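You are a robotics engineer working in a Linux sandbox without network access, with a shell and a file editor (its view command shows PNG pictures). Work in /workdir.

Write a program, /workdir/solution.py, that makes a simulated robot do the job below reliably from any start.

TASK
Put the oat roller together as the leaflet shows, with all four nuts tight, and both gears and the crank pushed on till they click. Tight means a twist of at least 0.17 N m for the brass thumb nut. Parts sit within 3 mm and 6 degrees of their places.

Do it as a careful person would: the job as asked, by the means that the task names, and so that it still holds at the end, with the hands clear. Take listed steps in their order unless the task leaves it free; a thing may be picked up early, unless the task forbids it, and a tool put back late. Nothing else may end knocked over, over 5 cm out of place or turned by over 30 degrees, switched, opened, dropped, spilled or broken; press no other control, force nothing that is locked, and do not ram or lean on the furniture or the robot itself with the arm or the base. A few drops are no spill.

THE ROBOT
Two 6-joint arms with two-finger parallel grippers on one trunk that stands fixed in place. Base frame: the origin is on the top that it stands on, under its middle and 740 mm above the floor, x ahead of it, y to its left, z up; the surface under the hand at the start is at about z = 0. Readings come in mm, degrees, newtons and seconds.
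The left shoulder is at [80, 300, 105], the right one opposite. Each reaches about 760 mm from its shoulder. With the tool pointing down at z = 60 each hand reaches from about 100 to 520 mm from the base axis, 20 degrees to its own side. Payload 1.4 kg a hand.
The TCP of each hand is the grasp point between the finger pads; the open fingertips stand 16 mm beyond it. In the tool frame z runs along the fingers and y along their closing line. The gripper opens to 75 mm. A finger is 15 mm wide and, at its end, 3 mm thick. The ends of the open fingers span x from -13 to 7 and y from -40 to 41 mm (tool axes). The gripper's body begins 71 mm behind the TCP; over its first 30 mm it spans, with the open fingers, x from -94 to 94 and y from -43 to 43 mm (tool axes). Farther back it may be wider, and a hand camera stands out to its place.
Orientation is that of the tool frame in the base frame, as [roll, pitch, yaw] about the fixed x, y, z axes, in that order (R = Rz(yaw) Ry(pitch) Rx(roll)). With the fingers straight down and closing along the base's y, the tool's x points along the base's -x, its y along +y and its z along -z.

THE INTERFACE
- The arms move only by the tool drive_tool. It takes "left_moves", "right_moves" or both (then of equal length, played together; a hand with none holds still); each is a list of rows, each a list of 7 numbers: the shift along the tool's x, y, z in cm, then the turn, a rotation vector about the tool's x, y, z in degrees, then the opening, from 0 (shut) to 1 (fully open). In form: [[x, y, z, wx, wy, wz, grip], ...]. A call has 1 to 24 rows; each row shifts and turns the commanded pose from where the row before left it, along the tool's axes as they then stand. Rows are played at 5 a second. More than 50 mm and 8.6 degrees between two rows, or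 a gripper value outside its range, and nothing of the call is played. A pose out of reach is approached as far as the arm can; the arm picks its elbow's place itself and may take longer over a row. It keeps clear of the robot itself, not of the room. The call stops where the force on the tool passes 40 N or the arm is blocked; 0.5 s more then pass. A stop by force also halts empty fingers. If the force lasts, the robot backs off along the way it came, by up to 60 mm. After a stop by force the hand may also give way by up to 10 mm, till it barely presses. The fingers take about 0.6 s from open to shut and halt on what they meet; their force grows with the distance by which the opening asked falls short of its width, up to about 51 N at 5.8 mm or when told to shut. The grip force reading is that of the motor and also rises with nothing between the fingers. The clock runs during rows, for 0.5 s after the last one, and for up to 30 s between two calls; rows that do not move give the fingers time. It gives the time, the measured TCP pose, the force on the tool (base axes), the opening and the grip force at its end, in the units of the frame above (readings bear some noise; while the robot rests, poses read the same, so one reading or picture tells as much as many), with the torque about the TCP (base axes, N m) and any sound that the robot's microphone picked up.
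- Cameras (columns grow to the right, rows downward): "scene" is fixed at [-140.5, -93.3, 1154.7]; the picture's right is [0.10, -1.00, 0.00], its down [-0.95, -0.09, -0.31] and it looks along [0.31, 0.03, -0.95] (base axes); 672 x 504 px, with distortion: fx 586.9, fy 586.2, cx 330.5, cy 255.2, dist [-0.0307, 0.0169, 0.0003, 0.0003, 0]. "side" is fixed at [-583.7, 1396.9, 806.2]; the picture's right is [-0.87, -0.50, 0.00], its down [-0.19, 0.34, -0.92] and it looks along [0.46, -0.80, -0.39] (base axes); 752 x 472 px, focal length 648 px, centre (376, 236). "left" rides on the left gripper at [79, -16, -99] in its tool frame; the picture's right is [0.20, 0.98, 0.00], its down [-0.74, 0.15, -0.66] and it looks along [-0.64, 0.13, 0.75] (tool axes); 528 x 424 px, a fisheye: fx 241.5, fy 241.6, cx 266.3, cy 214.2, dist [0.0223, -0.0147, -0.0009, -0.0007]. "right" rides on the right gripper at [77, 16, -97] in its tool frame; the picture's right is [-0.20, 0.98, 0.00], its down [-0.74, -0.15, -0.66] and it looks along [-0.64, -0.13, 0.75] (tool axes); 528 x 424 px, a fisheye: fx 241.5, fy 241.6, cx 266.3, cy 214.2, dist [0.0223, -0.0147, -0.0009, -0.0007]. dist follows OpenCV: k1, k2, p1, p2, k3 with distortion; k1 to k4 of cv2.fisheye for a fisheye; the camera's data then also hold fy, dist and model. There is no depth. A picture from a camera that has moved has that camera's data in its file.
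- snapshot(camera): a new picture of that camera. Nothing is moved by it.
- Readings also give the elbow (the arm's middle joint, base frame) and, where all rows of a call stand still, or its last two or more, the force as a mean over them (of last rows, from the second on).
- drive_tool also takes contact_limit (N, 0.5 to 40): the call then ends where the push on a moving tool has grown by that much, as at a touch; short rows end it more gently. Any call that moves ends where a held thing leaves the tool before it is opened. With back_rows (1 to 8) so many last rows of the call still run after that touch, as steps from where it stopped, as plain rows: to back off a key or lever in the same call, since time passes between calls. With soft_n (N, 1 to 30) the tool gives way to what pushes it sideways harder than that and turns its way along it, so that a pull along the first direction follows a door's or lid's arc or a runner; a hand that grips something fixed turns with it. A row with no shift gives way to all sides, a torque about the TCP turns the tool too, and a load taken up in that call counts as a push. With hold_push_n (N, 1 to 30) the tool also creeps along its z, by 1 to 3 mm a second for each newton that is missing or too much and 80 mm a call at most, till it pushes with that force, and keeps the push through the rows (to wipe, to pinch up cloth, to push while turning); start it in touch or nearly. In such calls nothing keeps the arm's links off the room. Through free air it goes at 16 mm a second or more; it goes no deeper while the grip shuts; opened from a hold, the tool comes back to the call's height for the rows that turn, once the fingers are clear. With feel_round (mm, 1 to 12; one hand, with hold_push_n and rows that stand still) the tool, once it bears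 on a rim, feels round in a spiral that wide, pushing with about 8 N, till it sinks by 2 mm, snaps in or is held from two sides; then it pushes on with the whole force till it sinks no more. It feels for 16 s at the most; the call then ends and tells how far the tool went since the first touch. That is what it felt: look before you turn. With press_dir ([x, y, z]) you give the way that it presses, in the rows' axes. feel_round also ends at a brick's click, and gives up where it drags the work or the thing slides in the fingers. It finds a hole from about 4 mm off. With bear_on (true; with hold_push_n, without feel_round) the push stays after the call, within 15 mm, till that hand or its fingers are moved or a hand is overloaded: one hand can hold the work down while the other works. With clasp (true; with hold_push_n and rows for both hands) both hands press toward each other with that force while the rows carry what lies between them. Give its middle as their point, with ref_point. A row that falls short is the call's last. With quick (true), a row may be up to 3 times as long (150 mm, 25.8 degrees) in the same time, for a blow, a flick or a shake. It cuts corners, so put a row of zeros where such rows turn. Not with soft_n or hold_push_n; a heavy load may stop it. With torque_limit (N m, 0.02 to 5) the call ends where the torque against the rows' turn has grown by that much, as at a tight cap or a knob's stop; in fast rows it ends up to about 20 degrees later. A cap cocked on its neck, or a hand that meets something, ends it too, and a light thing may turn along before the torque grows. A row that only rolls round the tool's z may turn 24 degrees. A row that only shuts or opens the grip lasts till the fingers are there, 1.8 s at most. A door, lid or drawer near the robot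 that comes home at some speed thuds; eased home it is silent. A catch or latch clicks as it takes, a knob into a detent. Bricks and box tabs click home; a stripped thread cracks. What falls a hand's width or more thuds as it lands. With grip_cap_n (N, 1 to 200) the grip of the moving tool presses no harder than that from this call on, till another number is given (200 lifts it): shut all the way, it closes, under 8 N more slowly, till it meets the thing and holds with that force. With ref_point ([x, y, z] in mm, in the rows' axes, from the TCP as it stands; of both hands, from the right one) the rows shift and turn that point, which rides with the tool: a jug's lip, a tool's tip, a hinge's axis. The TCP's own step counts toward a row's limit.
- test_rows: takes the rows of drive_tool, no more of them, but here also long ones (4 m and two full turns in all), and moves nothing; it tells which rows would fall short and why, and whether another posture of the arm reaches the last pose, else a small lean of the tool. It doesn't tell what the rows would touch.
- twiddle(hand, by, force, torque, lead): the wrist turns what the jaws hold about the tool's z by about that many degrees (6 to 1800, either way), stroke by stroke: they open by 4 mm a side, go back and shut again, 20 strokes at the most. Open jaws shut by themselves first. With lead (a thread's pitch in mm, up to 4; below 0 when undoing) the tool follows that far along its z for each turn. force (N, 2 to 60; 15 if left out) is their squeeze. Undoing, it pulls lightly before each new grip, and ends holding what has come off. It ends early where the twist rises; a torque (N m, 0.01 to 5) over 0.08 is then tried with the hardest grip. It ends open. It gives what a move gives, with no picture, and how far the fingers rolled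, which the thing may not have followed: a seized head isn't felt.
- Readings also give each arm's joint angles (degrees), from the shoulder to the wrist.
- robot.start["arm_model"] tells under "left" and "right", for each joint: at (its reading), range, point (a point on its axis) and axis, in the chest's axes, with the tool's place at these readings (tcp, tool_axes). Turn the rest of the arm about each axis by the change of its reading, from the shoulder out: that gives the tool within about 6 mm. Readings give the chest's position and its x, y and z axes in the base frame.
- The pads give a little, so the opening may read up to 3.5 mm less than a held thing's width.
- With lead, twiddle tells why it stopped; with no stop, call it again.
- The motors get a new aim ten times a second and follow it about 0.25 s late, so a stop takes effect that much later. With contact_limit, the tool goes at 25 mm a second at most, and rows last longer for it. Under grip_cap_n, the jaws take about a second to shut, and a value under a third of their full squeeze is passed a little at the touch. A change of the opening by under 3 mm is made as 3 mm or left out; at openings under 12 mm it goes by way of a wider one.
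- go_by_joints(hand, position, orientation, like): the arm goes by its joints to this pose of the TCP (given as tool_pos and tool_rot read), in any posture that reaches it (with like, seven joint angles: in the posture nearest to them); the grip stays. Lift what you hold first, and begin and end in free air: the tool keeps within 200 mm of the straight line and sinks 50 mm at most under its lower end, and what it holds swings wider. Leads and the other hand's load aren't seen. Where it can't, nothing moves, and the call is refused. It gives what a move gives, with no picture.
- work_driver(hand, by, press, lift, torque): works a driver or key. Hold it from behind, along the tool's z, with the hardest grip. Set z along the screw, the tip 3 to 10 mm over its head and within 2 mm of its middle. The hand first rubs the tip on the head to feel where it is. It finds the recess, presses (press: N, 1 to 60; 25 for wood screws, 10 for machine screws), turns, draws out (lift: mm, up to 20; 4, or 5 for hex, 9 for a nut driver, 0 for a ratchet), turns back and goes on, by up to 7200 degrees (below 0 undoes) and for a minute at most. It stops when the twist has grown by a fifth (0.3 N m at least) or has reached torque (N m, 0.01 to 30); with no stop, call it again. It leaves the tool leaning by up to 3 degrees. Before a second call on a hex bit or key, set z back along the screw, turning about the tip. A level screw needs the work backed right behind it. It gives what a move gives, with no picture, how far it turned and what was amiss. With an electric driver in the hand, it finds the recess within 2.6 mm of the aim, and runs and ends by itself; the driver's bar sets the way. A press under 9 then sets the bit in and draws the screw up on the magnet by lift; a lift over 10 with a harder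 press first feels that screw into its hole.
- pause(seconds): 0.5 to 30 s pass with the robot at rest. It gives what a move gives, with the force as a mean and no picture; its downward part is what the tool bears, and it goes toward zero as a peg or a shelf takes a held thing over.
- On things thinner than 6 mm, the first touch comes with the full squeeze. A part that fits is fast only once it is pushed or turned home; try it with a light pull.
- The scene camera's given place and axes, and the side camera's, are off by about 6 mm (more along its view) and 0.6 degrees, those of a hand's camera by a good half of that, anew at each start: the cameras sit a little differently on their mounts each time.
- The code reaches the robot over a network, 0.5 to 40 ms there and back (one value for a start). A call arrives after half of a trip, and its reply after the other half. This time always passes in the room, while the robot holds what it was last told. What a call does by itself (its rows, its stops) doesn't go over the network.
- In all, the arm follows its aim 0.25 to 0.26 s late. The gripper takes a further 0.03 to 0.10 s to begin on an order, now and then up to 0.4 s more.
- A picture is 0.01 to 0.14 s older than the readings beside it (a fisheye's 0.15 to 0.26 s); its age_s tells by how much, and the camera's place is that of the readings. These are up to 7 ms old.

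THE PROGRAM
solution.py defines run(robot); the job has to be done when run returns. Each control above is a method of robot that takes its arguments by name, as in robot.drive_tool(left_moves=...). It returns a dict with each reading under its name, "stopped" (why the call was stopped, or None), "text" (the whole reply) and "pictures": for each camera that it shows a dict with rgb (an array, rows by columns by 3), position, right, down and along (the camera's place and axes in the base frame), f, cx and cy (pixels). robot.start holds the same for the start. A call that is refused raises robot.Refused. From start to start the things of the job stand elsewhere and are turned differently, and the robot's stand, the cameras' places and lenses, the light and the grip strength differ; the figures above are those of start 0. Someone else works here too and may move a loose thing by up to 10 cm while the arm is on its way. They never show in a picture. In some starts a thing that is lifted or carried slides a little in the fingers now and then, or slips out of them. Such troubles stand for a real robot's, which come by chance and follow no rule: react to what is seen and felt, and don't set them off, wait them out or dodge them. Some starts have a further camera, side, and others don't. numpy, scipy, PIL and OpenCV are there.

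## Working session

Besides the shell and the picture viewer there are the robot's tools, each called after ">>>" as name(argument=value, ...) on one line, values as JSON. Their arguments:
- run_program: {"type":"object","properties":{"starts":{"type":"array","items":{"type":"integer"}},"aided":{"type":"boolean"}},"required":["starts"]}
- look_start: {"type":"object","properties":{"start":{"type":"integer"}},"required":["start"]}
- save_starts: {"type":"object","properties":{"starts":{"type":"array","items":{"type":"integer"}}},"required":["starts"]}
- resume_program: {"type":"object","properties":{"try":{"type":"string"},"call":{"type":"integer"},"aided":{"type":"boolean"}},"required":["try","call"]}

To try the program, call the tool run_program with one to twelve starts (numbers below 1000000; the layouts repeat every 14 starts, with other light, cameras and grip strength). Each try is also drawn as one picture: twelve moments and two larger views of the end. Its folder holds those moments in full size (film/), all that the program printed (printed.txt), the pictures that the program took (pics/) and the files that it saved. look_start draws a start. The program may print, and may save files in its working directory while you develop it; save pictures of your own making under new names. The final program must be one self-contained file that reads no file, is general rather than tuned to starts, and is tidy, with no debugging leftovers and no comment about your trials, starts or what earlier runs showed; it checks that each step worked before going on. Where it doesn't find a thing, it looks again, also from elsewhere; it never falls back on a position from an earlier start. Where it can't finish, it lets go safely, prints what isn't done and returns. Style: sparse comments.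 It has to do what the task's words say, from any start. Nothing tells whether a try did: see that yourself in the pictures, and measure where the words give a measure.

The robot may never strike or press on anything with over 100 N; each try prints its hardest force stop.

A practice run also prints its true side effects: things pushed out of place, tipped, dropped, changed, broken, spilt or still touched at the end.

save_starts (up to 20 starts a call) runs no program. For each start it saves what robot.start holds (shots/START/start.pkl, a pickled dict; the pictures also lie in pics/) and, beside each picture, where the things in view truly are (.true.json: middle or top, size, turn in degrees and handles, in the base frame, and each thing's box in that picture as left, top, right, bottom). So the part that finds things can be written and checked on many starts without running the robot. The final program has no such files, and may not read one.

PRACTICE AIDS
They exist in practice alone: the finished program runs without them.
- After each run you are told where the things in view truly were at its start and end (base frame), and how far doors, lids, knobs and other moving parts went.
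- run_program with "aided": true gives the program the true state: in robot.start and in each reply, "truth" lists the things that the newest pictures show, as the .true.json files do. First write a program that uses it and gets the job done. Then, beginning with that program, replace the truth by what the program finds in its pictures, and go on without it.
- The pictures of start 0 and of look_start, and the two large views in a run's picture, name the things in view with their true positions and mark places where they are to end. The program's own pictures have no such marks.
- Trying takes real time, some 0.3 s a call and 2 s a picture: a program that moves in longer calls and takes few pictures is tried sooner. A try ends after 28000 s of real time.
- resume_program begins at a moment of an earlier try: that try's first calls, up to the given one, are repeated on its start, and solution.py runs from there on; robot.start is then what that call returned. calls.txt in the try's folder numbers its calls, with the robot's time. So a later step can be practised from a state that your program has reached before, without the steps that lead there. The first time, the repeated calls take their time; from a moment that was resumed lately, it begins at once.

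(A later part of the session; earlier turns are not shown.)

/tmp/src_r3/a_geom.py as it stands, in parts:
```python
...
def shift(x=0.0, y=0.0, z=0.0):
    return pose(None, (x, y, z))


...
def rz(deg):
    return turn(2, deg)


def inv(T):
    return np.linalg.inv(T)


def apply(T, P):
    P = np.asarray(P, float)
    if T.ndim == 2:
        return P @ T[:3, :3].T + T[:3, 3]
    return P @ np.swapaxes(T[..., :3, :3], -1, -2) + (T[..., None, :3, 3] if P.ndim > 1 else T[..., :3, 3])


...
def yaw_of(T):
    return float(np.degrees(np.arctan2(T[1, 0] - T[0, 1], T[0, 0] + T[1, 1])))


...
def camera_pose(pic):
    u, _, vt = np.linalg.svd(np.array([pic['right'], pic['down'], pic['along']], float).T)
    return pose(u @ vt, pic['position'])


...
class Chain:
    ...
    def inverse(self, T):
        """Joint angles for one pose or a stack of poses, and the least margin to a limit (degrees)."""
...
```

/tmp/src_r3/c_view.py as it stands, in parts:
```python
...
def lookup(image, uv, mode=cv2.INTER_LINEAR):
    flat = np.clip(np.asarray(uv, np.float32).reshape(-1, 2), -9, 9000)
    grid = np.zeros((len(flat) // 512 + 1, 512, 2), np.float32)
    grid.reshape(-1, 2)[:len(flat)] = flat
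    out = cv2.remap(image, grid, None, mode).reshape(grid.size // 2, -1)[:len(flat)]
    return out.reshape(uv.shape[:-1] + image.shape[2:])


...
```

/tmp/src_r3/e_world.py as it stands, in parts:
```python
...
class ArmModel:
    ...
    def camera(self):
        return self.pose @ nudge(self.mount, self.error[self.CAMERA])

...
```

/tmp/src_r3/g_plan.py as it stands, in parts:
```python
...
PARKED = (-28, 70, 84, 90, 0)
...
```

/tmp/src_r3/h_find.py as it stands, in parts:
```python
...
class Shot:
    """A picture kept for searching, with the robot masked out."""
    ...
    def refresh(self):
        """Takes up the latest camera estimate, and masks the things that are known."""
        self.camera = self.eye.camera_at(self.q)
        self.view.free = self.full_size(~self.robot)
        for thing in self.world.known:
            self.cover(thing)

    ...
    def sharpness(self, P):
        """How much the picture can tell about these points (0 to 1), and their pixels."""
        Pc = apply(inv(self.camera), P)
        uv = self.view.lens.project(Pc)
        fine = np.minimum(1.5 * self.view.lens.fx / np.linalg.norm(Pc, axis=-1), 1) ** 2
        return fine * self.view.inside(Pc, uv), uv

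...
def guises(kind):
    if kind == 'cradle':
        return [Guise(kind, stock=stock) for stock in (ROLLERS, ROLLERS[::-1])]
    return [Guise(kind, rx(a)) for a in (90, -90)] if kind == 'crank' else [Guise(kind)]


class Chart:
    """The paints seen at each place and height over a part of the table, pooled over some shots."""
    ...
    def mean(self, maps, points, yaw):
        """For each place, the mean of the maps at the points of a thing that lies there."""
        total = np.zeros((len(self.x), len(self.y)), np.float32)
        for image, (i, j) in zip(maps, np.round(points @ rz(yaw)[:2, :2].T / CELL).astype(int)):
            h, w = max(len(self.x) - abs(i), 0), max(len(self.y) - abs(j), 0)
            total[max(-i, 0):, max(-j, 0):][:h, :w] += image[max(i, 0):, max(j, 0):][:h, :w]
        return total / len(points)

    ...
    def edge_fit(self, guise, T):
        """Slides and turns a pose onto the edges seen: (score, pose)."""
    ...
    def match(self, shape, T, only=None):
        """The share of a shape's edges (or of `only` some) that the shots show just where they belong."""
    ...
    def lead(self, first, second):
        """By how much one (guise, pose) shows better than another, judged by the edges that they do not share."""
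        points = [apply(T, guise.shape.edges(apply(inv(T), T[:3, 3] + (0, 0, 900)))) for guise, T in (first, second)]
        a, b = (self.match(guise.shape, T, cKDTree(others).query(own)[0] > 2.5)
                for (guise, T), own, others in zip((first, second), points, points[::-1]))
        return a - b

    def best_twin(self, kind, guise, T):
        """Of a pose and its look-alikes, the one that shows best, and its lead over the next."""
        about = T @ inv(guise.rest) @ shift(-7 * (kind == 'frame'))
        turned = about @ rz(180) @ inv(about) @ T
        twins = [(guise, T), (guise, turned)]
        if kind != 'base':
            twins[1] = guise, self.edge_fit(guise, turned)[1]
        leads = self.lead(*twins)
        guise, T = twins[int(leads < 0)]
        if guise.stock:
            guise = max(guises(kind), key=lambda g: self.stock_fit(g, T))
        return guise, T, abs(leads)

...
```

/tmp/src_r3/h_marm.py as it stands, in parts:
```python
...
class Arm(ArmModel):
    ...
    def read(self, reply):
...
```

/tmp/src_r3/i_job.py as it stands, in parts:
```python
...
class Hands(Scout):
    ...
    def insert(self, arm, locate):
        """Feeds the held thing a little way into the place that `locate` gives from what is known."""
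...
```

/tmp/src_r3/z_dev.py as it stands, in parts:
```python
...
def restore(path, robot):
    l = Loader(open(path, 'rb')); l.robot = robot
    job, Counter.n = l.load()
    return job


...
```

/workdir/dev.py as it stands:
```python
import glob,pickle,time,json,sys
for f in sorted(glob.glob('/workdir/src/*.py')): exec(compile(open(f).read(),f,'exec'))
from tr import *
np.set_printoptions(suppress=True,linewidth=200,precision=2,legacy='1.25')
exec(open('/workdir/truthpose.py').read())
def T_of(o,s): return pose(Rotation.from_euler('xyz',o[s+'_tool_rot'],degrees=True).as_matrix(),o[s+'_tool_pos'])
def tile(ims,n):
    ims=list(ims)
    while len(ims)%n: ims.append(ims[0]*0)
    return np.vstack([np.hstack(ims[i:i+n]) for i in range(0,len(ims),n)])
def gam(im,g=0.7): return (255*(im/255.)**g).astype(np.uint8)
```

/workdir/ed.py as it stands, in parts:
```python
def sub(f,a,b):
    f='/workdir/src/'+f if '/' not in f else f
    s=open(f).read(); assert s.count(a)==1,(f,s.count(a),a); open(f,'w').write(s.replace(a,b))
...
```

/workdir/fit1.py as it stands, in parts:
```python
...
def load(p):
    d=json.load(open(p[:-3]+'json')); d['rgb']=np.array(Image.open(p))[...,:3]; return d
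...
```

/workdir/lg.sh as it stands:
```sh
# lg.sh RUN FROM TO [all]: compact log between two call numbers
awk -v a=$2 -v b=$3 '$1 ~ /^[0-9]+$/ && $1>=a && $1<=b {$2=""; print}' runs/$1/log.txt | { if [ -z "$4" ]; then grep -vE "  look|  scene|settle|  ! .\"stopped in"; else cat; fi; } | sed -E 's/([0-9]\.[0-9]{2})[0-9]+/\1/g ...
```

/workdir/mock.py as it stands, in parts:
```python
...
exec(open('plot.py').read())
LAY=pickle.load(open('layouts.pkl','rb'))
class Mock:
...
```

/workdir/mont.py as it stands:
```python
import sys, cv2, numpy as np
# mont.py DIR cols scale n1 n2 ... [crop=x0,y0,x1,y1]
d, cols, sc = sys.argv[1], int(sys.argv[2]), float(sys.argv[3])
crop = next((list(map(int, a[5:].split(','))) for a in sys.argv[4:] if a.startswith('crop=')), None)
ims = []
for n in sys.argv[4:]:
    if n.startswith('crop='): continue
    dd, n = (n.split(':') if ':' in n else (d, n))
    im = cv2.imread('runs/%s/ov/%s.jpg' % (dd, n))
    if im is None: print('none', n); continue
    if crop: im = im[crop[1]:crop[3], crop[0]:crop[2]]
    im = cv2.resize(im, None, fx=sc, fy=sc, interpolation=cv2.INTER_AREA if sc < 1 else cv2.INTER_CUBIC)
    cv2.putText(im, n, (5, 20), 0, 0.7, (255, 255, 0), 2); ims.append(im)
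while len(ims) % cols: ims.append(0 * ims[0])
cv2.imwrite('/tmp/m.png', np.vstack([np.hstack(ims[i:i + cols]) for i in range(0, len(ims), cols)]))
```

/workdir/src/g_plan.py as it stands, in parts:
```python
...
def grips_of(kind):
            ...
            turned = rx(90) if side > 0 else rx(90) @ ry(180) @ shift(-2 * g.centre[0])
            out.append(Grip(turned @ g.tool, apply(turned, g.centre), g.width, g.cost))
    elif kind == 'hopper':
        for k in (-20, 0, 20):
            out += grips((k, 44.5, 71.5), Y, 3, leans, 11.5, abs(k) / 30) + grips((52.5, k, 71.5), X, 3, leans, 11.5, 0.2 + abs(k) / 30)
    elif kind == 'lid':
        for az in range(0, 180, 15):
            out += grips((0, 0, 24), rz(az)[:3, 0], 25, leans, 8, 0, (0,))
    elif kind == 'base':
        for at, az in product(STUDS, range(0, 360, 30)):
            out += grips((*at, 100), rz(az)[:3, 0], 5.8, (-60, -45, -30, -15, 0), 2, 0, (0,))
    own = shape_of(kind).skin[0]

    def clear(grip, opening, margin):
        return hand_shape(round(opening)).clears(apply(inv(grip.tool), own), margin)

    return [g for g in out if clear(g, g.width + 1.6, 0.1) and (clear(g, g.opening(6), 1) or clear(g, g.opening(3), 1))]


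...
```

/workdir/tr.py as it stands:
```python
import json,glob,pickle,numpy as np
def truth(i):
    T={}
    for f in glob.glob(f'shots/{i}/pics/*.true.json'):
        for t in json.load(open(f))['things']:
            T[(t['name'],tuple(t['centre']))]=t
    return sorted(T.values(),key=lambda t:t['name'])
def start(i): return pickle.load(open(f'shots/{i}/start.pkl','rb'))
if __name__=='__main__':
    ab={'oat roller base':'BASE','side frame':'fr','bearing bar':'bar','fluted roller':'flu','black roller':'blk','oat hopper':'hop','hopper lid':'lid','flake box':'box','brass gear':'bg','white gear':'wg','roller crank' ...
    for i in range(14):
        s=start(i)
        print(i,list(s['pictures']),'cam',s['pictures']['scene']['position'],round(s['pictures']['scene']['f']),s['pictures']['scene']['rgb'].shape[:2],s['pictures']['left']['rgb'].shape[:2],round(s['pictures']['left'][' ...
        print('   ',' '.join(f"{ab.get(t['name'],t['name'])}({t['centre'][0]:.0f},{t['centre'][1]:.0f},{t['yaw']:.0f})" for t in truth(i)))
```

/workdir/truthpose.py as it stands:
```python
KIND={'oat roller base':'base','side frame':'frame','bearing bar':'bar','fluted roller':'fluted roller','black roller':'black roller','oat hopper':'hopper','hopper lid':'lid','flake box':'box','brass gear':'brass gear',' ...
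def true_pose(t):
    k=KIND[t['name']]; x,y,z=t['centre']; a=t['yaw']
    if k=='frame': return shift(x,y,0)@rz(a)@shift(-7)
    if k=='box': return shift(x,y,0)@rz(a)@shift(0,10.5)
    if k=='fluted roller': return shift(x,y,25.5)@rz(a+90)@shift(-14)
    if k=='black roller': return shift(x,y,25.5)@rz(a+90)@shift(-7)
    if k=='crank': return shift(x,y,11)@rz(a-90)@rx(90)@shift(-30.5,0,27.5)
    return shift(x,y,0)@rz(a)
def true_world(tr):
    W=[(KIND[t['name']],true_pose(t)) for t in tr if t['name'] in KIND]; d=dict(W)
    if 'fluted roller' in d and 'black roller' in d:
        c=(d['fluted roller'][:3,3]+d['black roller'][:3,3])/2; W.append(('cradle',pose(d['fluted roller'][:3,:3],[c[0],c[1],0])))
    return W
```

View /tmp/m.png

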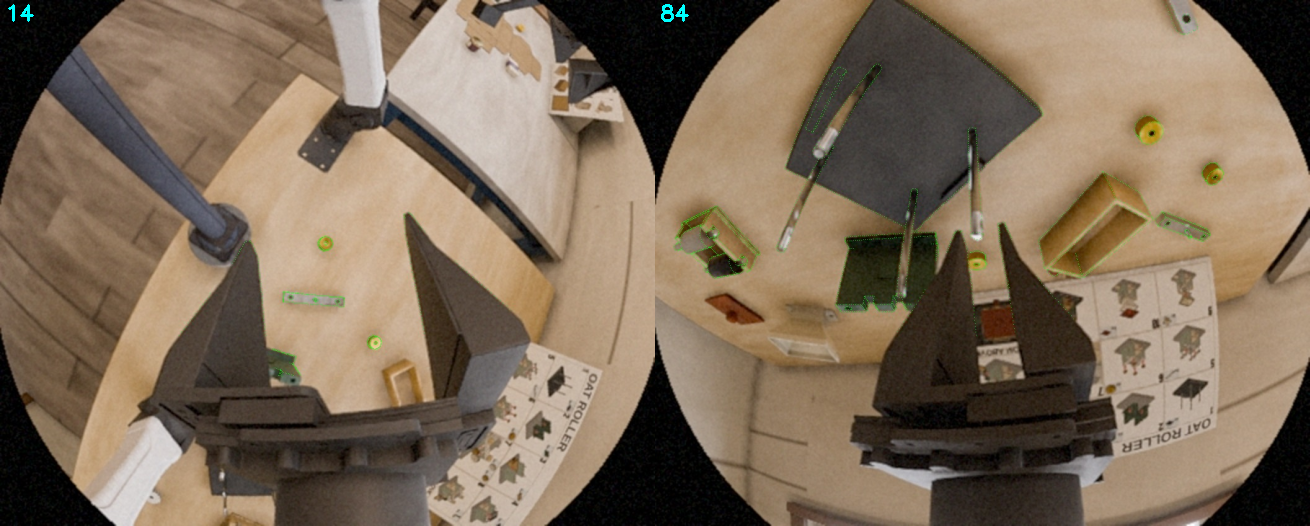

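```bash
cd /workdir; python3 - <<'EOF'
import cv2,numpy as np
d='runs/026_start58/pics/'
ims=[]
for n in ('016_right','019_right','021_right','004_scene'):
    im=cv2.imread(d+n+'.png'); 
    if 'scene' in n: im=cv2.resize(im[230:336,370:502],(528,424),interpolation=cv2.INTER_CUBIC)
    ims.append(cv2.resize((255*(im/255.)**0.55).astype(np.uint8),None,fx=1.25,fy=1.25,interpolation=cv2.INTER_CUBIC))
cv2.imwrite('/tmp/m.png',np.vstack([np.hstack(ims[:2]),np.hstack(ims[2:])]))
EOF
cat src/c_view.py; sed -n 1,149p src/b_shape.py
```

```text
# ---------------------------------------------------------------- pictures

def lookup(image, uv, mode=cv2.INTER_LINEAR):
    flat = np.clip(np.asarray(uv, np.float32).reshape(-1, 2), -9, 9000)
    grid = np.zeros((len(flat) // 512 + 1, 512, 2), np.float32)
    grid.reshape(-1, 2)[:len(flat)] = flat
    out = cv2.remap(image, grid, None, mode).reshape(grid.size // 2, -1)[:len(flat)]
    return out.reshape(uv.shape[:-1] + image.shape[2:])


class View:
    def __init__(self, pic):
        self.lens = Lens(pic)
        self.rgb = pic['rgb'][..., :3].astype(np.float32)
        self.soft = cv2.GaussianBlur(self.rgb, (0, 0), 0.5)
        grain = np.abs(self.rgb - cv2.blur(self.rgb, (3, 3)))[self.rgb.sum(2) > 60]
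        self.floor = 2.0 + 1.2 * float(np.median(grain))
        self.fields = {}
        self.free = np.ones(self.rgb.shape[:2], np.uint8)

    def field(self, blur):
        """Edge strength with its doubled direction angle, blurred."""
        if not self.fields:
            im = cv2.GaussianBlur(self.rgb, (0, 0), 0.8)
            gx, gy = cv2.Scharr(im, -1, 1, 0) / 32, cv2.Scharr(im, -1, 0, 1) / 32
            a, b = (gx * gx - gy * gy).sum(2), 2 * (gx * gy).sum(2)
            power = np.hypot(a, b)
            size = np.sqrt(power)
            local = cv2.dilate(size, np.ones((5, 5), np.uint8))
            scale = power / (power + 4 * self.floor ** 2) * size / (local + 1e-3) / (power + 1e-3)
            self.fields[0] = np.dstack([a * scale, b * scale]).astype(np.float32)
        if blur not in self.fields:
            self.fields[blur] = cv2.GaussianBlur(self.fields[0], (0, 0), blur) * np.float32(np.hypot(1, blur))
        return self.fields[blur]

    def inside(self, Pc, uv):
        ok = (uv[..., 0] > 3) & (uv[..., 0] < self.lens.w - 4) & (uv[..., 1] > 3) & (uv[..., 1] < self.lens.h - 4)
        return ok & (unit(Pc)[..., 2] > 0.47) & (lookup(self.free, uv, cv2.INTER_NEAREST) > 0)

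    def trace(self, Pc, Dc):
        """Pixels of edge points, their normals, and the pixels moved along these per mm."""
        uv = self.lens.project(Pc)
        J = np.stack([self.lens.project(Pc + 0.05 * e) - uv for e in np.eye(3)], -1) / 0.05
        t = np.einsum('nij,nj->ni', J, Dc)
        n = unit(t)[:, ::-1] * [1, -1]
        return uv, n, np.einsum('ni,nij->nj', n, J), np.linalg.norm(t, axis=1)

    def peaks(self, uv, n, reach):
        """Offsets along n of the colour edges near uv, and their strengths (0 to 1)."""
        s = np.arange(-reach - 1, reach + 1.01, 0.5)
        line = uv[:, None] + s[:, None] * n[:, None]
        t = (n[:, ::-1] * [1, -1])[:, None]
        profile = sum(lookup(self.soft, line + k * t, cv2.INTER_CUBIC) for k in (-1, 0, 1)) / 3
        g = np.linalg.norm(profile[:, 2:] - profile[:, :-2], axis=2)
        a, b, c = g[:, :-2], g[:, 1:-1], g[:, 2:]
        offset = s[2:-2] + 0.25 * np.clip((a - c) / np.minimum(a - 2 * b + c, -1e-6), -1, 1)
        strength = b * b / (b * b + 6 * self.floor ** 2) * np.sqrt(b / (b.max(1, keepdims=True) + 1e-6))
        return offset, np.where((b >= a) & (b > c) & (b > self.floor), strength, 0.0)


def associate(offset, strength, expected, spread):
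    """The likeliest edge for each point, and its weight."""
    like = strength * np.exp(-0.5 * ((offset - expected[:, None]) / spread) ** 2)
    rows, best = np.arange(len(like)), like.argmax(1)
    return offset[rows, best], like[rows, best] ** 2 / (like.sum(1) + 0.1) / 0.9


# ---------------------------------------------------------------- shapes

PAINTS = ('table', 'dark', 'green', 'red', 'brass', 'white', 'steel', 'wood')


class Shape:
    """A union of convex solids, with sampled creases, cylinder limbs and surface points."""

    def __init__(self, step=2.5):
        self.step = step
        self.solids, self.corners, self.paint = [], [], []
        self.lines, self.marks, self.rods = [], [], []

    def _along(self, a, b):
        a, b = np.asarray(a, float), np.asarray(b, float)
        n = int(np.linalg.norm(b - a) / self.step + 0.63) or 1
        return a + np.outer((np.arange(n) + 0.5) / n, b - a), np.tile(unit(b - a), (n, 1))

    def _circle(self, centre, axis, r, n=None):
        n = n or max(12, int(2 * np.pi * r / self.step))
        u, v = np.eye(3)[(axis + 1) % 3], np.eye(3)[(axis + 2) % 3]
        t = 2 * np.pi * (np.arange(n)[:, None] + 0.5) / n
        return centre + r * (np.cos(t) * u + np.sin(t) * v), np.cos(t) * v - np.sin(t) * u

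    def loft(self, a, b, paint, creases=True):
        """The convex solid between two matching polygons."""
        a, b = np.asarray(a, float), np.asarray(b, float)
        a2, b2 = np.roll(a, -1, 0), np.roll(b, -1, 0)
        normals = unit(np.vstack([np.cross(a, a2).sum(0), np.cross(b, b2).sum(0), np.cross(b2 - a, b - a2)]))
        corners = np.vstack([a, b])
        normals *= np.sign(np.sum(normals * (np.vstack([a[0], b[0], a]) - corners.mean(0)), 1))[:, None]
        self.solids.append(np.c_[normals, -(corners @ normals.T).max(0)])
        self.corners.append(corners)
        self.paint.append(paint)
        if creases:
            for ends in ((a, a2), (b, b2), (a, b)):
                self.lines += [self._along(p, q) for p, q in zip(*ends)]
        return self

    def prism(self, axis, lo, hi, outline, paint):
        return self.loft(*[[np.roll([h, *p], axis) for p in outline] for h in (lo, hi)], paint)

    def box(self, x, y, z, paint):
        return self.prism(2, *z, [(x[0], y[0]), (x[1], y[0]), (x[1], y[1]), (x[0], y[1])], paint)

    def rod(self, axis, lo, hi, r, paint, at=(0, 0), r_hi=None, rims=(True, True)):
        ends, radii = [np.roll([h, *at], axis).astype(float) for h in (lo, hi)], (r, r_hi or r)
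        self.loft(*[self._circle(e, axis, s, 12 if r < 8 else 20)[0] for e, s in zip(ends, radii)], paint, False)
        self.lines += [self._circle(e, axis, s) for e, s, rim in zip(ends, radii, rims) if rim]
        if r_hi is None:
            centres, axes = self._along(*ends)
            self.rods.append(np.c_[centres, axes, np.full(len(centres), r)])
        return self

    def hole(self, axis, level, r, at=(0, 0)):
        self.marks.append(self._circle(np.roll([level, *at], axis), axis, r))
        return self

    def depth(self, P):
        """Signed distance (a lower bound) of points from each solid."""
        return np.maximum.reduceat(P @ self.planes[:, :3].T + self.planes[:, 3], self.first, -1)

    def near(self, P, margin):
        """Which points lie within a margin of the box round some solid."""
        found = np.zeros(len(P), bool)
        x, y, z = P.T
        for low, high in self.boxes + [[-margin], [margin]]:
            found |= (z > low[2]) & (z < high[2]) & (x > low[0]) & (x < high[0]) & (y > low[1]) & (y < high[1])
        return found

    def clears(self, P, margin):
        return bool(np.all(self.depth(P[self.near(P, margin + 2)]) > margin))

    def done(self):
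        self.boxes = np.array([(corners.min(0), corners.max(0)) for corners in self.corners])
        self.planes = np.vstack(self.solids)
        self.first = np.cumsum([0] + [len(s) for s in self.solids[:-1]])
        self.hull = np.vstack(self.corners)
        self.middle = (self.hull.min(0) + self.hull.max(0)) / 2
        self.radius = np.linalg.norm(self.hull - self.middle, axis=1).max()
        P, D = (np.vstack(x) for x in zip(*self.lines))
        u = unit(np.cross(D, [0.31, 0.53, 0.79]))
        t = np.arange(16)[:, None, None] * np.pi / 8
        inside = self.depth(P + 0.7 * (np.cos(t) * u + np.sin(t) * np.cross(D, u))).min(-1) < 1e-6
        count = inside.sum(0)
        crease = (count < 7) | ((count > 9) & (count < 15))
        P, D = (np.vstack(x) for x in zip((P[crease], D[crease]), *self.marks))
        rods = np.vstack(self.rods) if self.rods else np.zeros((0, 7))
        self.point = np.vstack([P, rods[:, :3], rods[:, :3]])
        self.along = np.vstack([D, rods[:, 3:6], rods[:, 3:6]])
        self.limb = np.r_[np.zeros(len(P)), rods[:, 6], -rods[:, 6]]
        return self

    @cached_property
    def skin(self):
        """Points on the outer surface, and the paint at each."""
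        points, paints, pitch = [], [], max(2.0, self.step / 3)
        for corners, paint in zip(self.corners, self.paint):
            a, b = np.split(corners, 2)
            a2, b2 = np.roll(a, -1, 0), np.roll(b, -1, 0)
            quads = list(zip(a, a2, b, b2))
            quads += [(p, q, cap.mean(0), cap.mean(0)) for cap, cap2 in ((a, a2), (b, b2)) for p, q in zip(cap, cap2)]
            for p, q, r, s in quads:
                u = np.linspace(0, 1, int(max(np.linalg.norm(q - p), np.linalg.norm(s - r)) / pitch) + 2)[:, None]
                v = np.linspace(0, 1, int(np.linalg.norm(r - p) / pitch) + 2)[:, None, None]
                points.append(((1 - v) * (p + u * (q - p)) + v * (r + u * (s - r))).reshape(-1, 3))
                paints.append(np.full(len(points[-1]), PAINTS.index(paint)))
        P, paints = np.vstack(points), np.concatenate(paints)
        keep = np.unique(np.round(P / (1.5 * pitch)).astype(int), axis=0, return_index=True)[1]
        keep = keep[self.depth(P[keep]).min(1) > -0.3]
        return P[keep], paints[keep]

    @cached_property
    def balls(self):
        """Spheres (x, y, z, radius) that cover the surface."""
        P = self.skin[0]
        cell = np.unique(np.round(P / 24).astype(int), axis=0, return_inverse=True)[1].ravel()
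        groups = [P[cell == k] for k in range(cell.max() + 1)]
        centres = [(g.min(0) + g.max(0)) / 2 for g in groups]
        return np.array([[*c, np.linalg.norm(g - c, axis=1).max()] for c, g in zip(centres, groups)])

    def edges(self, eye):
        """Edge points as seen from eye (in the shape's frame)."""
        v = eye - self.point
        v -= self.along * np.sum(v * self.along, 1)[:, None]
        s = np.abs(self.limb) / np.maximum(np.linalg.norm(v, axis=1), 2 * np.abs(self.limb) + 1e-6)
        v = unit(v)
        return (self.point + (np.abs(self.limb) * s)[:, None] * v
                + (self.limb * np.sqrt(1 - s * s))[:, None] * np.cross(self.along, v))

    def cast(self, eye, P, swell=0.0):
        """Fraction of the way from eye to each point at which each solid is entered (inf: missed)."""
        a = self.planes[:, :3] @ eye + self.planes[:, 3] - swell
        b = (P - eye) @ self.planes[:, :3].T
        t = -a / np.where(np.abs(b) < 1e-9, 1e-9, b)
        enter = np.maximum.reduceat(np.where(b <= -1e-9, t, 0.0), self.first, 1)
        leave = np.minimum.reduceat(np.where(b > -1e-9, t, np.inf), self.first, 1)
        return np.where(enter < leave, enter, np.inf)

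    def hides(self, eye, P, swell=-0.25):
        d = unit(P - eye)
        c = self.middle - eye
        near = np.flatnonzero(np.linalg.norm(c - d * np.maximum(d @ c, 0)[:, None], axis=1) < self.radius + abs(swell))
        out = np.zeros(len(P), bool)
        if len(near):
            out[near] = self.cast(eye, P[near], swell).min(1) < 1
        return out
```

View /tmp/m.png

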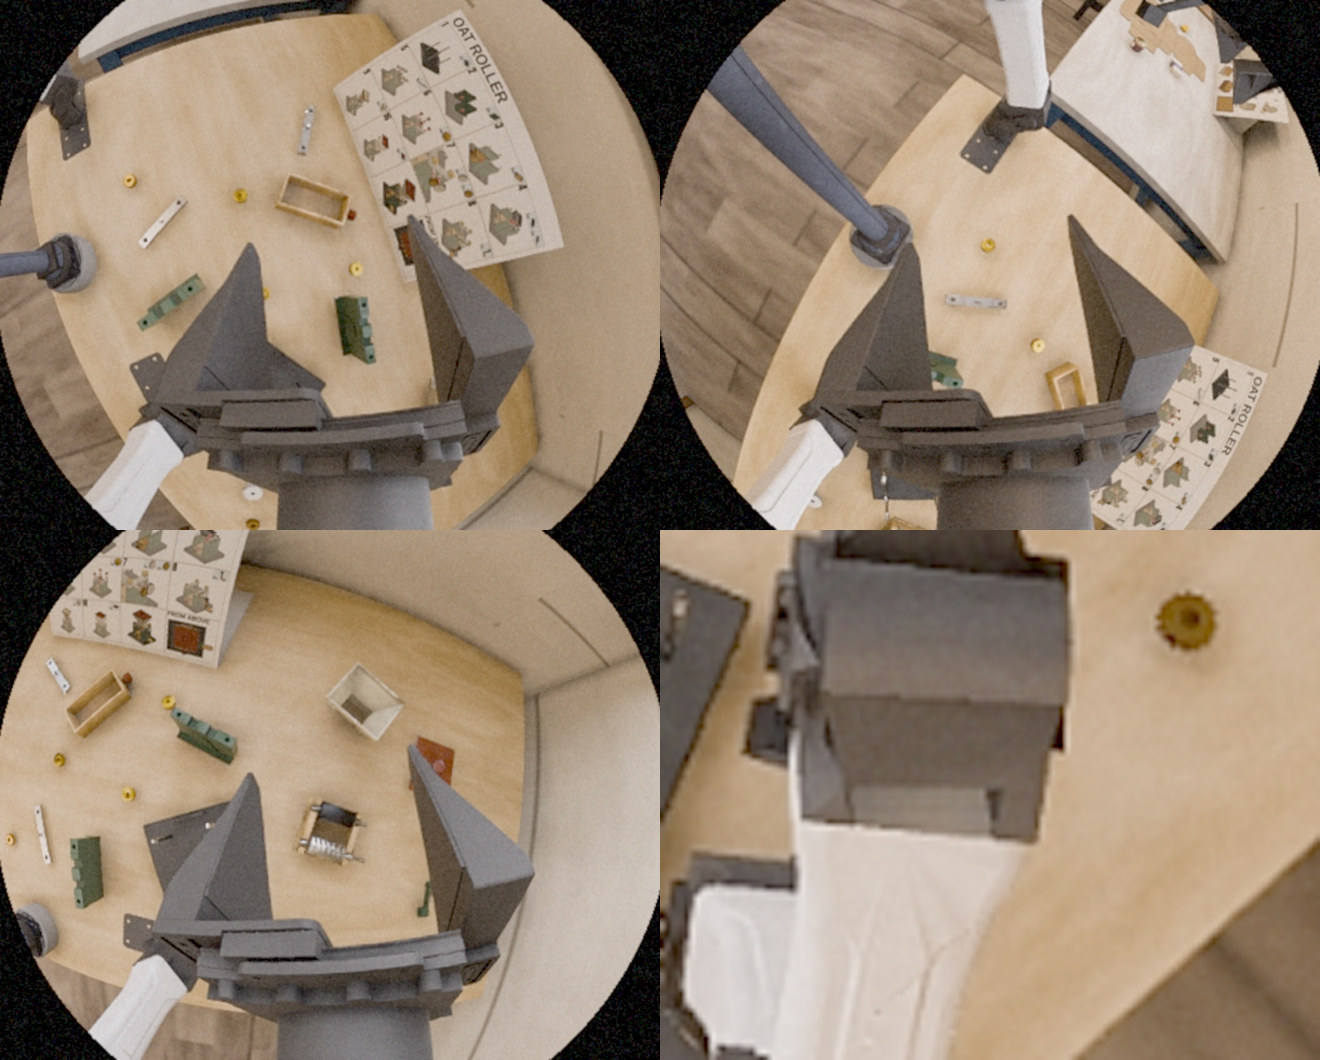

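```bash
cd /workdir; python3 mont.py 026_start58 2 0.62 19 21 026_start62:89 026_start62:91; head -30 runs/026_start58/calls.txt | cut -c1-120; cat runs/026_start58/pics/025_left.json | head -c 900; W=200 sh lg.sh 026_start62 70 95
```

```text
1 4.2 s drive_tool
2 8.1 s drive_tool
3 8.1 s snapshot
4 22.0 s drive_tool
5 22.1 s snapshot
6 25.5 s drive_tool
7 25.5 s snapshot
8 30.1 s drive_tool
9 30.1 s snapshot
10 35.4 s drive_tool
11 39.5 s drive_tool
12 39.5 s snapshot
13 42.9 s drive_tool
14 42.9 s snapshot
15 47.4 s drive_tool
16 47.4 s snapshot
17 67.3 s drive_tool
18 72.2 s drive_tool
19 72.3 s snapshot
20 75.3 s drive_tool
21 75.3 s snapshot
22 81.1 s snapshot
23 91.0 s drive_tool
24 94.1 s drive_tool
25 94.2 s snapshot
26 96.3 s drive_tool
27 96.3 s snapshot
28 98.5 s drive_tool
29 99.6 s drive_tool
30 100.7 s drive_tool
{"position": [229.8, -223.9, 277.1], "right": [-0.6718, 0.6447, -0.3648], "down": [0.7197, 0.6847, -0.1154], "along": [0.1755, -0.3401, -0.9239], "f": 241.5, "cx": 266.3, "cy": 214.2, "fy": 241.6, "dist": [0.0223, -0.0147, -0.0009, -0.0007], "model": "fisheye", "age_s": 0.169}79  lift 5.8 [1.84 3.36 4.2 ] [ -4.76 -3.05 -20.7 ] [ 0.13 -0.2 0.08] 1.1
80  ! [' the held thing left the tool; the commanded pose is now the measured one']
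80  hauled 0.0 [21.51 -7.5 31.37] [-0.1 -0.2 0.6] [-0.01 0.01 0.03] 11.9  the held thing left the tool; the commanded pose is now the measured one
84  TROUBLE Trouble('the base is not where it was')
86  GONE base True None [ 460. -212. 64.]
87  find base [ 414. -276.] -168 0.45
89  find base [ 414. -275.] -167 0.12
91  find base [ 414. -275.] -167 0.12
91  ROUTE 12.1 [58, 20] from [ 413.93 -275.37 -167.08] to [ 450.57 -113.57 -166.03] 10.1 7.3 []
91  HINDRANCE black roller [ 450.57 -113.57 -166.03] [1.8 1.8 2. ]
91  HINDRANCE box [ 450.57 -113.57 -166.03] [1.4 1.4 1.5]
91  HINDRANCE white gear [ 450.57 -113.57 -166.03] [1.7 1.8 2.6]
91  HINDRANCE brass gear [ 450.57 -113.57 -166.03] [2. 2. 2.3]
91  HINDRANCE crank [ 450.57 -113.57 -166.03] [3.4 3.5 3.6]
91  PICK base right [ 414. -275. 0.] tool z [ 0.25 0.06 -0.97] x [-0.94 -0.22 -0.26] centre [ 39. -42. 100.] cost 0.07 1.9 6
```

View /tmp/m.png

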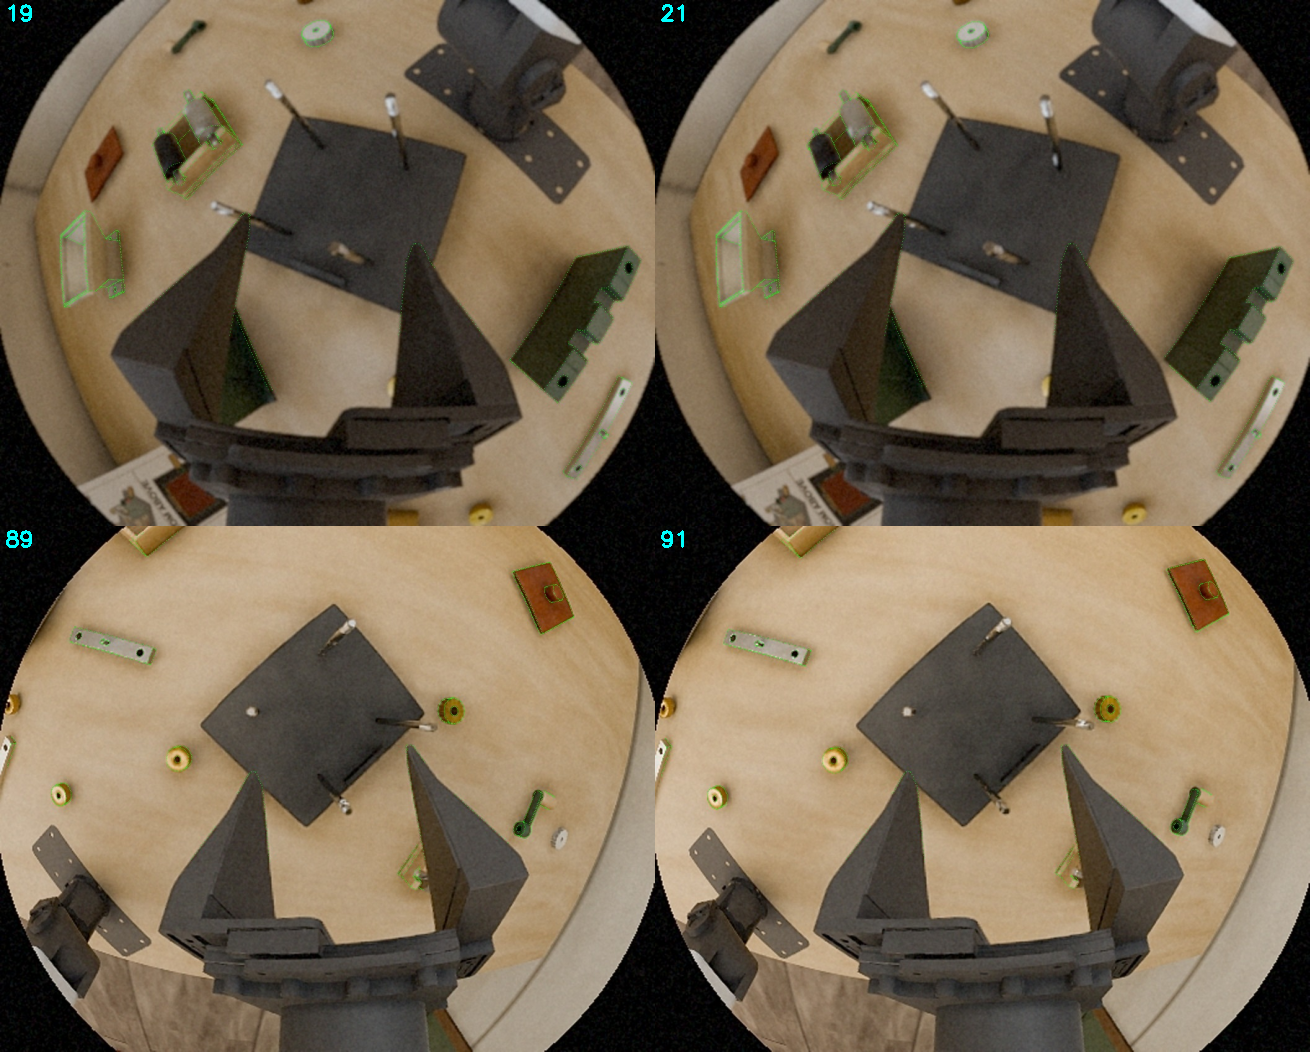

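```bash
cd /workdir; python3 - <<'EOF'
import sys
sys.path.insert(0,'/workdir')
from ed import *
sub('h_find.py', """    def best_twin(self, kind, guise, T):""", """    def stop_shown(self, T):
        \"\"\"How plainly the back stop's face shows darker than what lies beside it, with the base at T.\"\"\"
        total = 0.0
        for shot in self.shots:
            y = 59.5 if apply(inv(T), shot.camera[:3, 3])[1] < 62 else 66
            (fine, face), (also, beside) = (shot.sharpness(apply(T, [[(x, y, z) for x in xs] for z in (18.8, 21.5, 24.5, 27.5, 30)]))
                                            for xs in (range(-22, 23, 4), (-64, -56, -48, -40, 40, 48, 56, 64)))
            if np.mean(fine > 0) > 0.9 and np.mean(also > 0) > 0.9:
                a, b = (np.median(np.log(lookup(shot.view.soft, uv).mean(-1) + 6), 1) for uv in (face, beside))
                total += np.clip((b - a).max() - 0.06, 0, 0.4) * min(np.linalg.norm(face[0] - face[-1], axis=1).mean() / 3, 1)
        return total

    def best_twin(self, kind, guise, T):""")
sub('h_find.py', """        twins = [(guise, T), (guise, turned)]
        if kind != 'base':
            twins[1] = guise, self.edge_fit(guise, turned)[1]
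        leads = self.lead(*twins)
        guise, T = twins[int(leads < 0)]
""", """        if kind == 'base':
            leads = self.stop_shown(T) - self.stop_shown(turned)
        else:
            turned = self.edge_fit(guise, turned)[1]
            leads = self.lead((guise, T), (guise, turned))
        T = turned if leads < 0 else T
""")
EOF
cat > stoptest.py <<'EOF'
exec(open('dev.py').read())
import re
from PIL import Image
LAY=pickle.load(open('layouts.pkl','rb'))
def load_pic(f):
    p=json.load(open(f[:-4]+'.json')); p['rgb']=np.array(Image.open(f).convert('RGB')); return p
def log(*a): pass
for d in sys.argv[1:]:
    ck=[f for f in (d+'/ck_frame.pkl', d+'/ck_nut.pkl') if os.path.exists(f)]
    if not ck: continue
    job=restore(ck[0],None); W=job.world
    m=re.findall(r'find base \[ *(-?\d+)\. +(-?\d+)\.\] (-?\d+)',open(d+'/log.txt').read())[1]
    x,y,a=map(float,m); true=yaw_of(dict(LAY[int(d.split('start')[1])%14])['base'])
    if abs((a-true+180)%360-180)>90: a+=180
    for t in W.things: t.lost=True; t.parent=None
    for h in job.arms: h.q=np.r_[-45,PARKED]; h.opening=h.grip=75.; h.load=0
    out=[]
    for f in sorted(glob.glob(d+'/pics/0[0-9][0-9]_*.png')):
        cam=f.split('_')[-1][:-4]
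        if cam=='side' or '000_' in f: continue
        pic=load_pic(f)
        eye=job.scene if cam=='scene' else job.arms[cam=='right']
        if cam!='scene': eye.q=eye.chain.inverse(camera_pose(pic)@inv(eye.mount))[0]
        shot=Shot(W,eye,pic); shot.paints=1
        ch=Chart.__new__(Chart); ch.world=W; shot.refresh(); ch.shots=[shot]
        g=guises('base')[0]; s,T=ch.edge_fit(g,shift(x,y)@rz(a))
        if s>0.2 and ch.match(g.shape,T)>0.55:
            out.append('%s%s %.2f/%.2f'%(f.split('/')[-1][:3],cam[0],ch.stop_shown(T),ch.stop_shown(T@rz(180))))
        if cam!='scene': eye.q=np.r_[-45,PARKED]
    print(d,' '.join(out),flush=True)
EOF
export OMP_NUM_THREADS=1 OPENBLAS_NUM_THREADS=1; (python3 stoptest.py runs/026_* > /tmp/a.txt 2>&1 &  python3 stoptest.py runs/025_* runs/024* > /tmp/b.txt 2>&1; wait); cat /tmp/a.txt /tmp/b.txt | cut -c1-700
```

```text
runs/026_start58 004s 0.11/0.00 007l 0.23/0.00 021r 0.00/0.00 025l 0.38/0.02 028l 0.40/0.00 029s 0.11/0.00 033r 0.40/0.00 036r 0.40/0.00 047r 0.08/0.00 067s 0.15/0.00 071r 0.40/0.00 073r 0.40/0.00 077r 0.40/0.00 086s 0.12/0.00 088r 0.40/0.02 091r 0.40/0.01
runs/026_start62 004s 0.00/0.02 007l 0.00/0.05 009l 0.10/0.00 013r 0.00/0.00 018r 0.00/0.06 019s 0.00/0.01 022r 0.00/0.03 024r 0.00/0.20 031r 0.00/0.11 034r 0.00/0.05 040r 0.00/0.04 041s 0.00/0.00 064s 0.00/0.03 066r 0.00/0.00 069r 0.00/0.00
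runs/026_start68 004s 0.20/0.00 007l 0.18/0.00 009l 0.00/0.00 013r 0.16/0.00 018r 0.32/0.00 019s 0.20/0.00 022r 0.00/0.00 024r 0.00/0.00 030r 0.00/0.00 042s 0.20/0.00 046l 0.00/0.00 049l 0.00/0.00 057l 0.00/0.00 060l 0.00/0.12 066l 0.00/0.03 067s 0.20/0.00 069l 0.40/0.00 072l 0.40/0.04
runs/026_start79 004s 0.04/0.00 007l 0.25/0.00 009l 0.32/0.00 013r 0.00/0.02 018r 0.32/0.01 019s 0.05/0.00 023r 0.00/0.00 026r 0.00/0.00 041s 0.05/0.00 044r 0.00/0.00 046r 0.00/0.00
runs/025_start44 004s 0.07/0.00 007l 0.23/0.00 009l 0.22/0.05 021r 0.00/0.00 025l 0.36/0.00 028l 0.38/0.00 029s 0.08/0.00 033r 0.40/0.00 036r 0.40/0.00 041r 0.40/0.00 050s 0.07/0.00 053r 0.00/0.00 061r 0.00/0.00 070s 0.07/0.00 074l 0.27/0.00 076l 0.40/0.00 083l 0.40/0.00 092s 0.07/0.00
runs/025_start45 004s 0.09/0.00 007l 0.37/0.01 016r 0.00/0.00 021r 0.00/0.00 025l 0.37/0.00 034r 0.00/0.00 035s 0.07/0.00 038r 0.40/0.00 040r 0.40/0.00 045r 0.40/0.00 054s 0.11/0.00 075s 0.07/0.00 094s 0.09/0.01 096r 0.40/0.00 098r 0.40/0.00
runs/025_start65 004s 0.08/0.00 007l 0.34/0.00 009l 0.32/0.00 013r 0.00/0.01 018r 0.32/0.01 019s 0.08/0.00 023r 0.00/0.00 026r 0.00/0.00 043s 0.09/0.00 046r 0.00/0.00 048r 0.00/0.00
runs/025_start69 004s 0.04/0.00 007l 0.31/0.00 012l 0.00/0.00 016r 0.07/0.00 021r 0.00/0.00 022s 0.04/0.00 026l 0.00/0.00 029s 0.05/0.01 030s 0.05/0.00 032l 0.00/0.00 041s 0.04/0.00 042s 0.03/0.00 045r 0.00/0.00 049l 0.00/0.00 051l 0.00/0.00 058l 0.00/0.00 067s 0.03/0.00 071r 0.00/0.00 073r 0.00/0.04
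```

```bash
cd /workdir; python3 - <<'EOF'
exec(open('dev.py').read())
LAY=pickle.load(open('layouts.pkl','rb'))
print([ (i,np.round(dict(LAY[i])['base'][:2,3]),round(yaw_of(dict(LAY[i])['base']))) for i in range(14)])
for s in (6,20):
    f='shots/%d/pics/000_scene.true.json'%s
    if os.path.exists(f): print(s,[ (t['name'],t['centre'],t['yaw']) for t in (lambda j: j if isinstance(j,list) else j.get('things',j))(json.load(open(f))) if 'base' in t['name']])
EOF
ls shots | head -40 | tr '\n' ' '; cat fd.py | head -50; ls runs/026_start79/ov | sort -n | sed -n 100,140p | tr '\n' ' '; grep -n "PICK nut" runs/026_start79/log.txt | cut -c1-120
```

```text
[(0, array([ 205., -101.]), 3), (1, array([343., 227.]), -125), (2, array([ 230., -333.]), -63), (3, array([ 371., -335.]), 164), (4, array([ 277., -183.]), 179), (5, array([322., -45.]), -84), (6, array([ 347., -382.]), 145), (7, array([ 703., -115.]), 42), (8, array([ 239., -421.]), 168), (9, array([ 326., -174.]), 47), (10, array([ 481., -222.]), -42), (11, array([ 288., -434.]), -157), (12, array([ 338., -169.]), -45), (13, array([498., -59.]), 46)]
6 [('oat roller base', [347.0, -382.0, 62.0], 145.0)]
20 [('oat roller base', [347.0, -382.0, 62.0], 145.0)]
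0 1 10 11 12 13 14 15 16 17 18 19 2 20 21 22 23 24 25 26 27 3 4 5 6 7 8 9 # offline test of the finder on the saved surveys
exec(open('sv.py').read().split("def calibrated")[0])
ArmModel.grip=75
def errs(kind,T,TR):
    best=(999,999)
    for k,G in TR:
        if k==kind:
            sh=shape_of(k); d=np.linalg.norm(apply(T,sh.middle)-apply(G,sh.middle)); a=gap(T,G)[1]
            if k in ROUND: a=0
            if k in('bar','lid','hopper'): a=min(a,180-a)
            best=min(best,(d,a))
    return best
def survey(n,verbose=True):
    S=pickle.load(open('runs/021_start%d/shots.pkl'%n,'rb')); W=World(); arms=[ArmModel(W,s) for s in('left','right')]; eye=FixedEye(W,S[0]['pic']); TR=layout_truth(n); shots=[]; L=[]
    Chart.tried=lambda s,k,c,e,m,T:L.append((k,c,e,*errs(k,T,TR),m,*T[:2,3],yaw_of(T)))
    def shoot(s):
        for a,q,o in zip(arms,s['q'],s['opening']): a.q,a.opening=q,o
        e=eye if s['cam']=='scene' else arms[s['cam']=='right']; shots.append(Shot(W,e,s['pic'])); return e
    def report(tag):
        print(n,tag,'%.0fs'%(time.time()-t0),' '.join('%s:%s'%(t.kind[:3],'--' if t.lost else '%d,%d,%d'%(*t.pose[:2,3],yaw_of(t.pose)) if t.kind=='leaflet' else '%.0f/%.0f'%errs(t.kind,t.pose,TR)) for t in W.things),'SURE',*['%s %.2f'%(t.kind[:3],t.sure) for t in W.of(*TWO_WAYS)],flush=True)
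    t0=time.time(); shoot(S[0]); shoot(S[1]); Chart(W,shots,EVERYWHERE).find(W.things,0.9); report('scene'); L1=L[:]; L.clear()
    for s in S[2:]:
        if s['cam']=='scene': continue
        e=shoot(s)
        for _ in range(1 if e.settled else 2):
            e.forget_play(0); tr=W.observe(e,shots[-1].view,None,True); e.looks+=sum(t.quality>0.5 for t in tr)>2
    for t in W.things: t.lost=True
    t0=time.time(); Chart(W,shots,EVERYWHERE).find(W.things,0.66); report('all  ')
    return W,shots,L1,L
if __name__=='__main__':
    out={}
    for n in map(int,sys.argv[1:]):
        W,shots,L1,L=survey(n); out[n]=(L1,L,[(t.kind,t.pose,t.lost) for t in W.things]); pickle.dump(out[n],open('/tmp/fd%d.pkl'%n,'wb'))
513.jpg 515.jpg 520.jpg 522.jpg 524.jpg 534.jpg 541.jpg 544.jpg 572.jpg 576.jpg 578.jpg 583.jpg 586.jpg 588.jpg 601.jpg 604.jpg 609.jpg 611.jpg 615.jpg 618.jpg 620.jpg 632.jpg 634.jpg 639.jpg 641.jpg 646.jpg 648.jpg 650.jpg 655.jpg 657.jpg 659.jpg 664.jpg 667.jpg 672.jpg 675.jpg 680.jpg 682.jpg 684.jpg 688.jpg 691.jpg 693.jpg 297:332 861 PICK nut right [345.  61.   0.] tool z [ 0.22  0.13 -0.97] x [-0.83 -0.49 -0.26] centre [ 0.  0. 11.] cost 0
351:391 1136 PICK nut left [217. -28.   0.] tool z [ 0.43 -0.25 -0.87] x [-0.75  0.43 -0.5 ] centre [ 0.  0. 11.] cost 0
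400:447 1423 PICK nut left [344. 159.   0.] tool z [ 0.48  0.13 -0.87] x [-0.84 -0.22 -0.5 ] centre [ 0.  0. 11.] cost 0
454:511 1735 PICK nut left [257. 266.   0.] tool z [ 0.35  0.35 -0.87] x [-0.61 -0.61 -0.5 ] centre [ 0.  0. 11.] cost 0
```

```bash
cd /workdir; sed -e "s|            out.append('%s%s|            im=cv2.resize(gam(pic['rgb'],0.5)[...,::-1].copy(),None,fx=3,fy=3,interpolation=cv2.INTER_CUBIC); c=shot.sharpness(T[None,:3,3])[1][0]*3\n            for k,TT in enumerate((T,T@rz(180))):\n                for p in shot.sharpness(apply(TT,[(x,59.5,24.5) for x in (-64,-40,-22,22,40,64)]))[1]: cv2.circle(im,(int(3*p[0]+1),int(3*p[1]+1)),2,((0,255,0),(0,0,255))[k],-1)\n            IMS.append(cv2.getRectSubPix(im,(420,420),tuple(map(float,c))))\n            out.append('%s%s|" -e "s|^def log|IMS=[]\ndef log|" stoptest.py > st2.py; echo "cv2.imwrite('/tmp/m.png',tile(IMS[:9],3))" >> st2.py; python3 st2.py runs/026_start62
```

```text
runs/026_start62 004s 0.00/0.02 007l 0.00/0.05 009l 0.10/0.00 013r 0.00/0.00 018r 0.00/0.06 019s 0.00/0.01 022r 0.00/0.03 024r 0.00/0.20 031r 0.00/0.11 034r 0.00/0.05 040r 0.00/0.04 041s 0.00/0.00 064s 0.00/0.03 066r 0.00/0.00 069r 0.00/0.00
```

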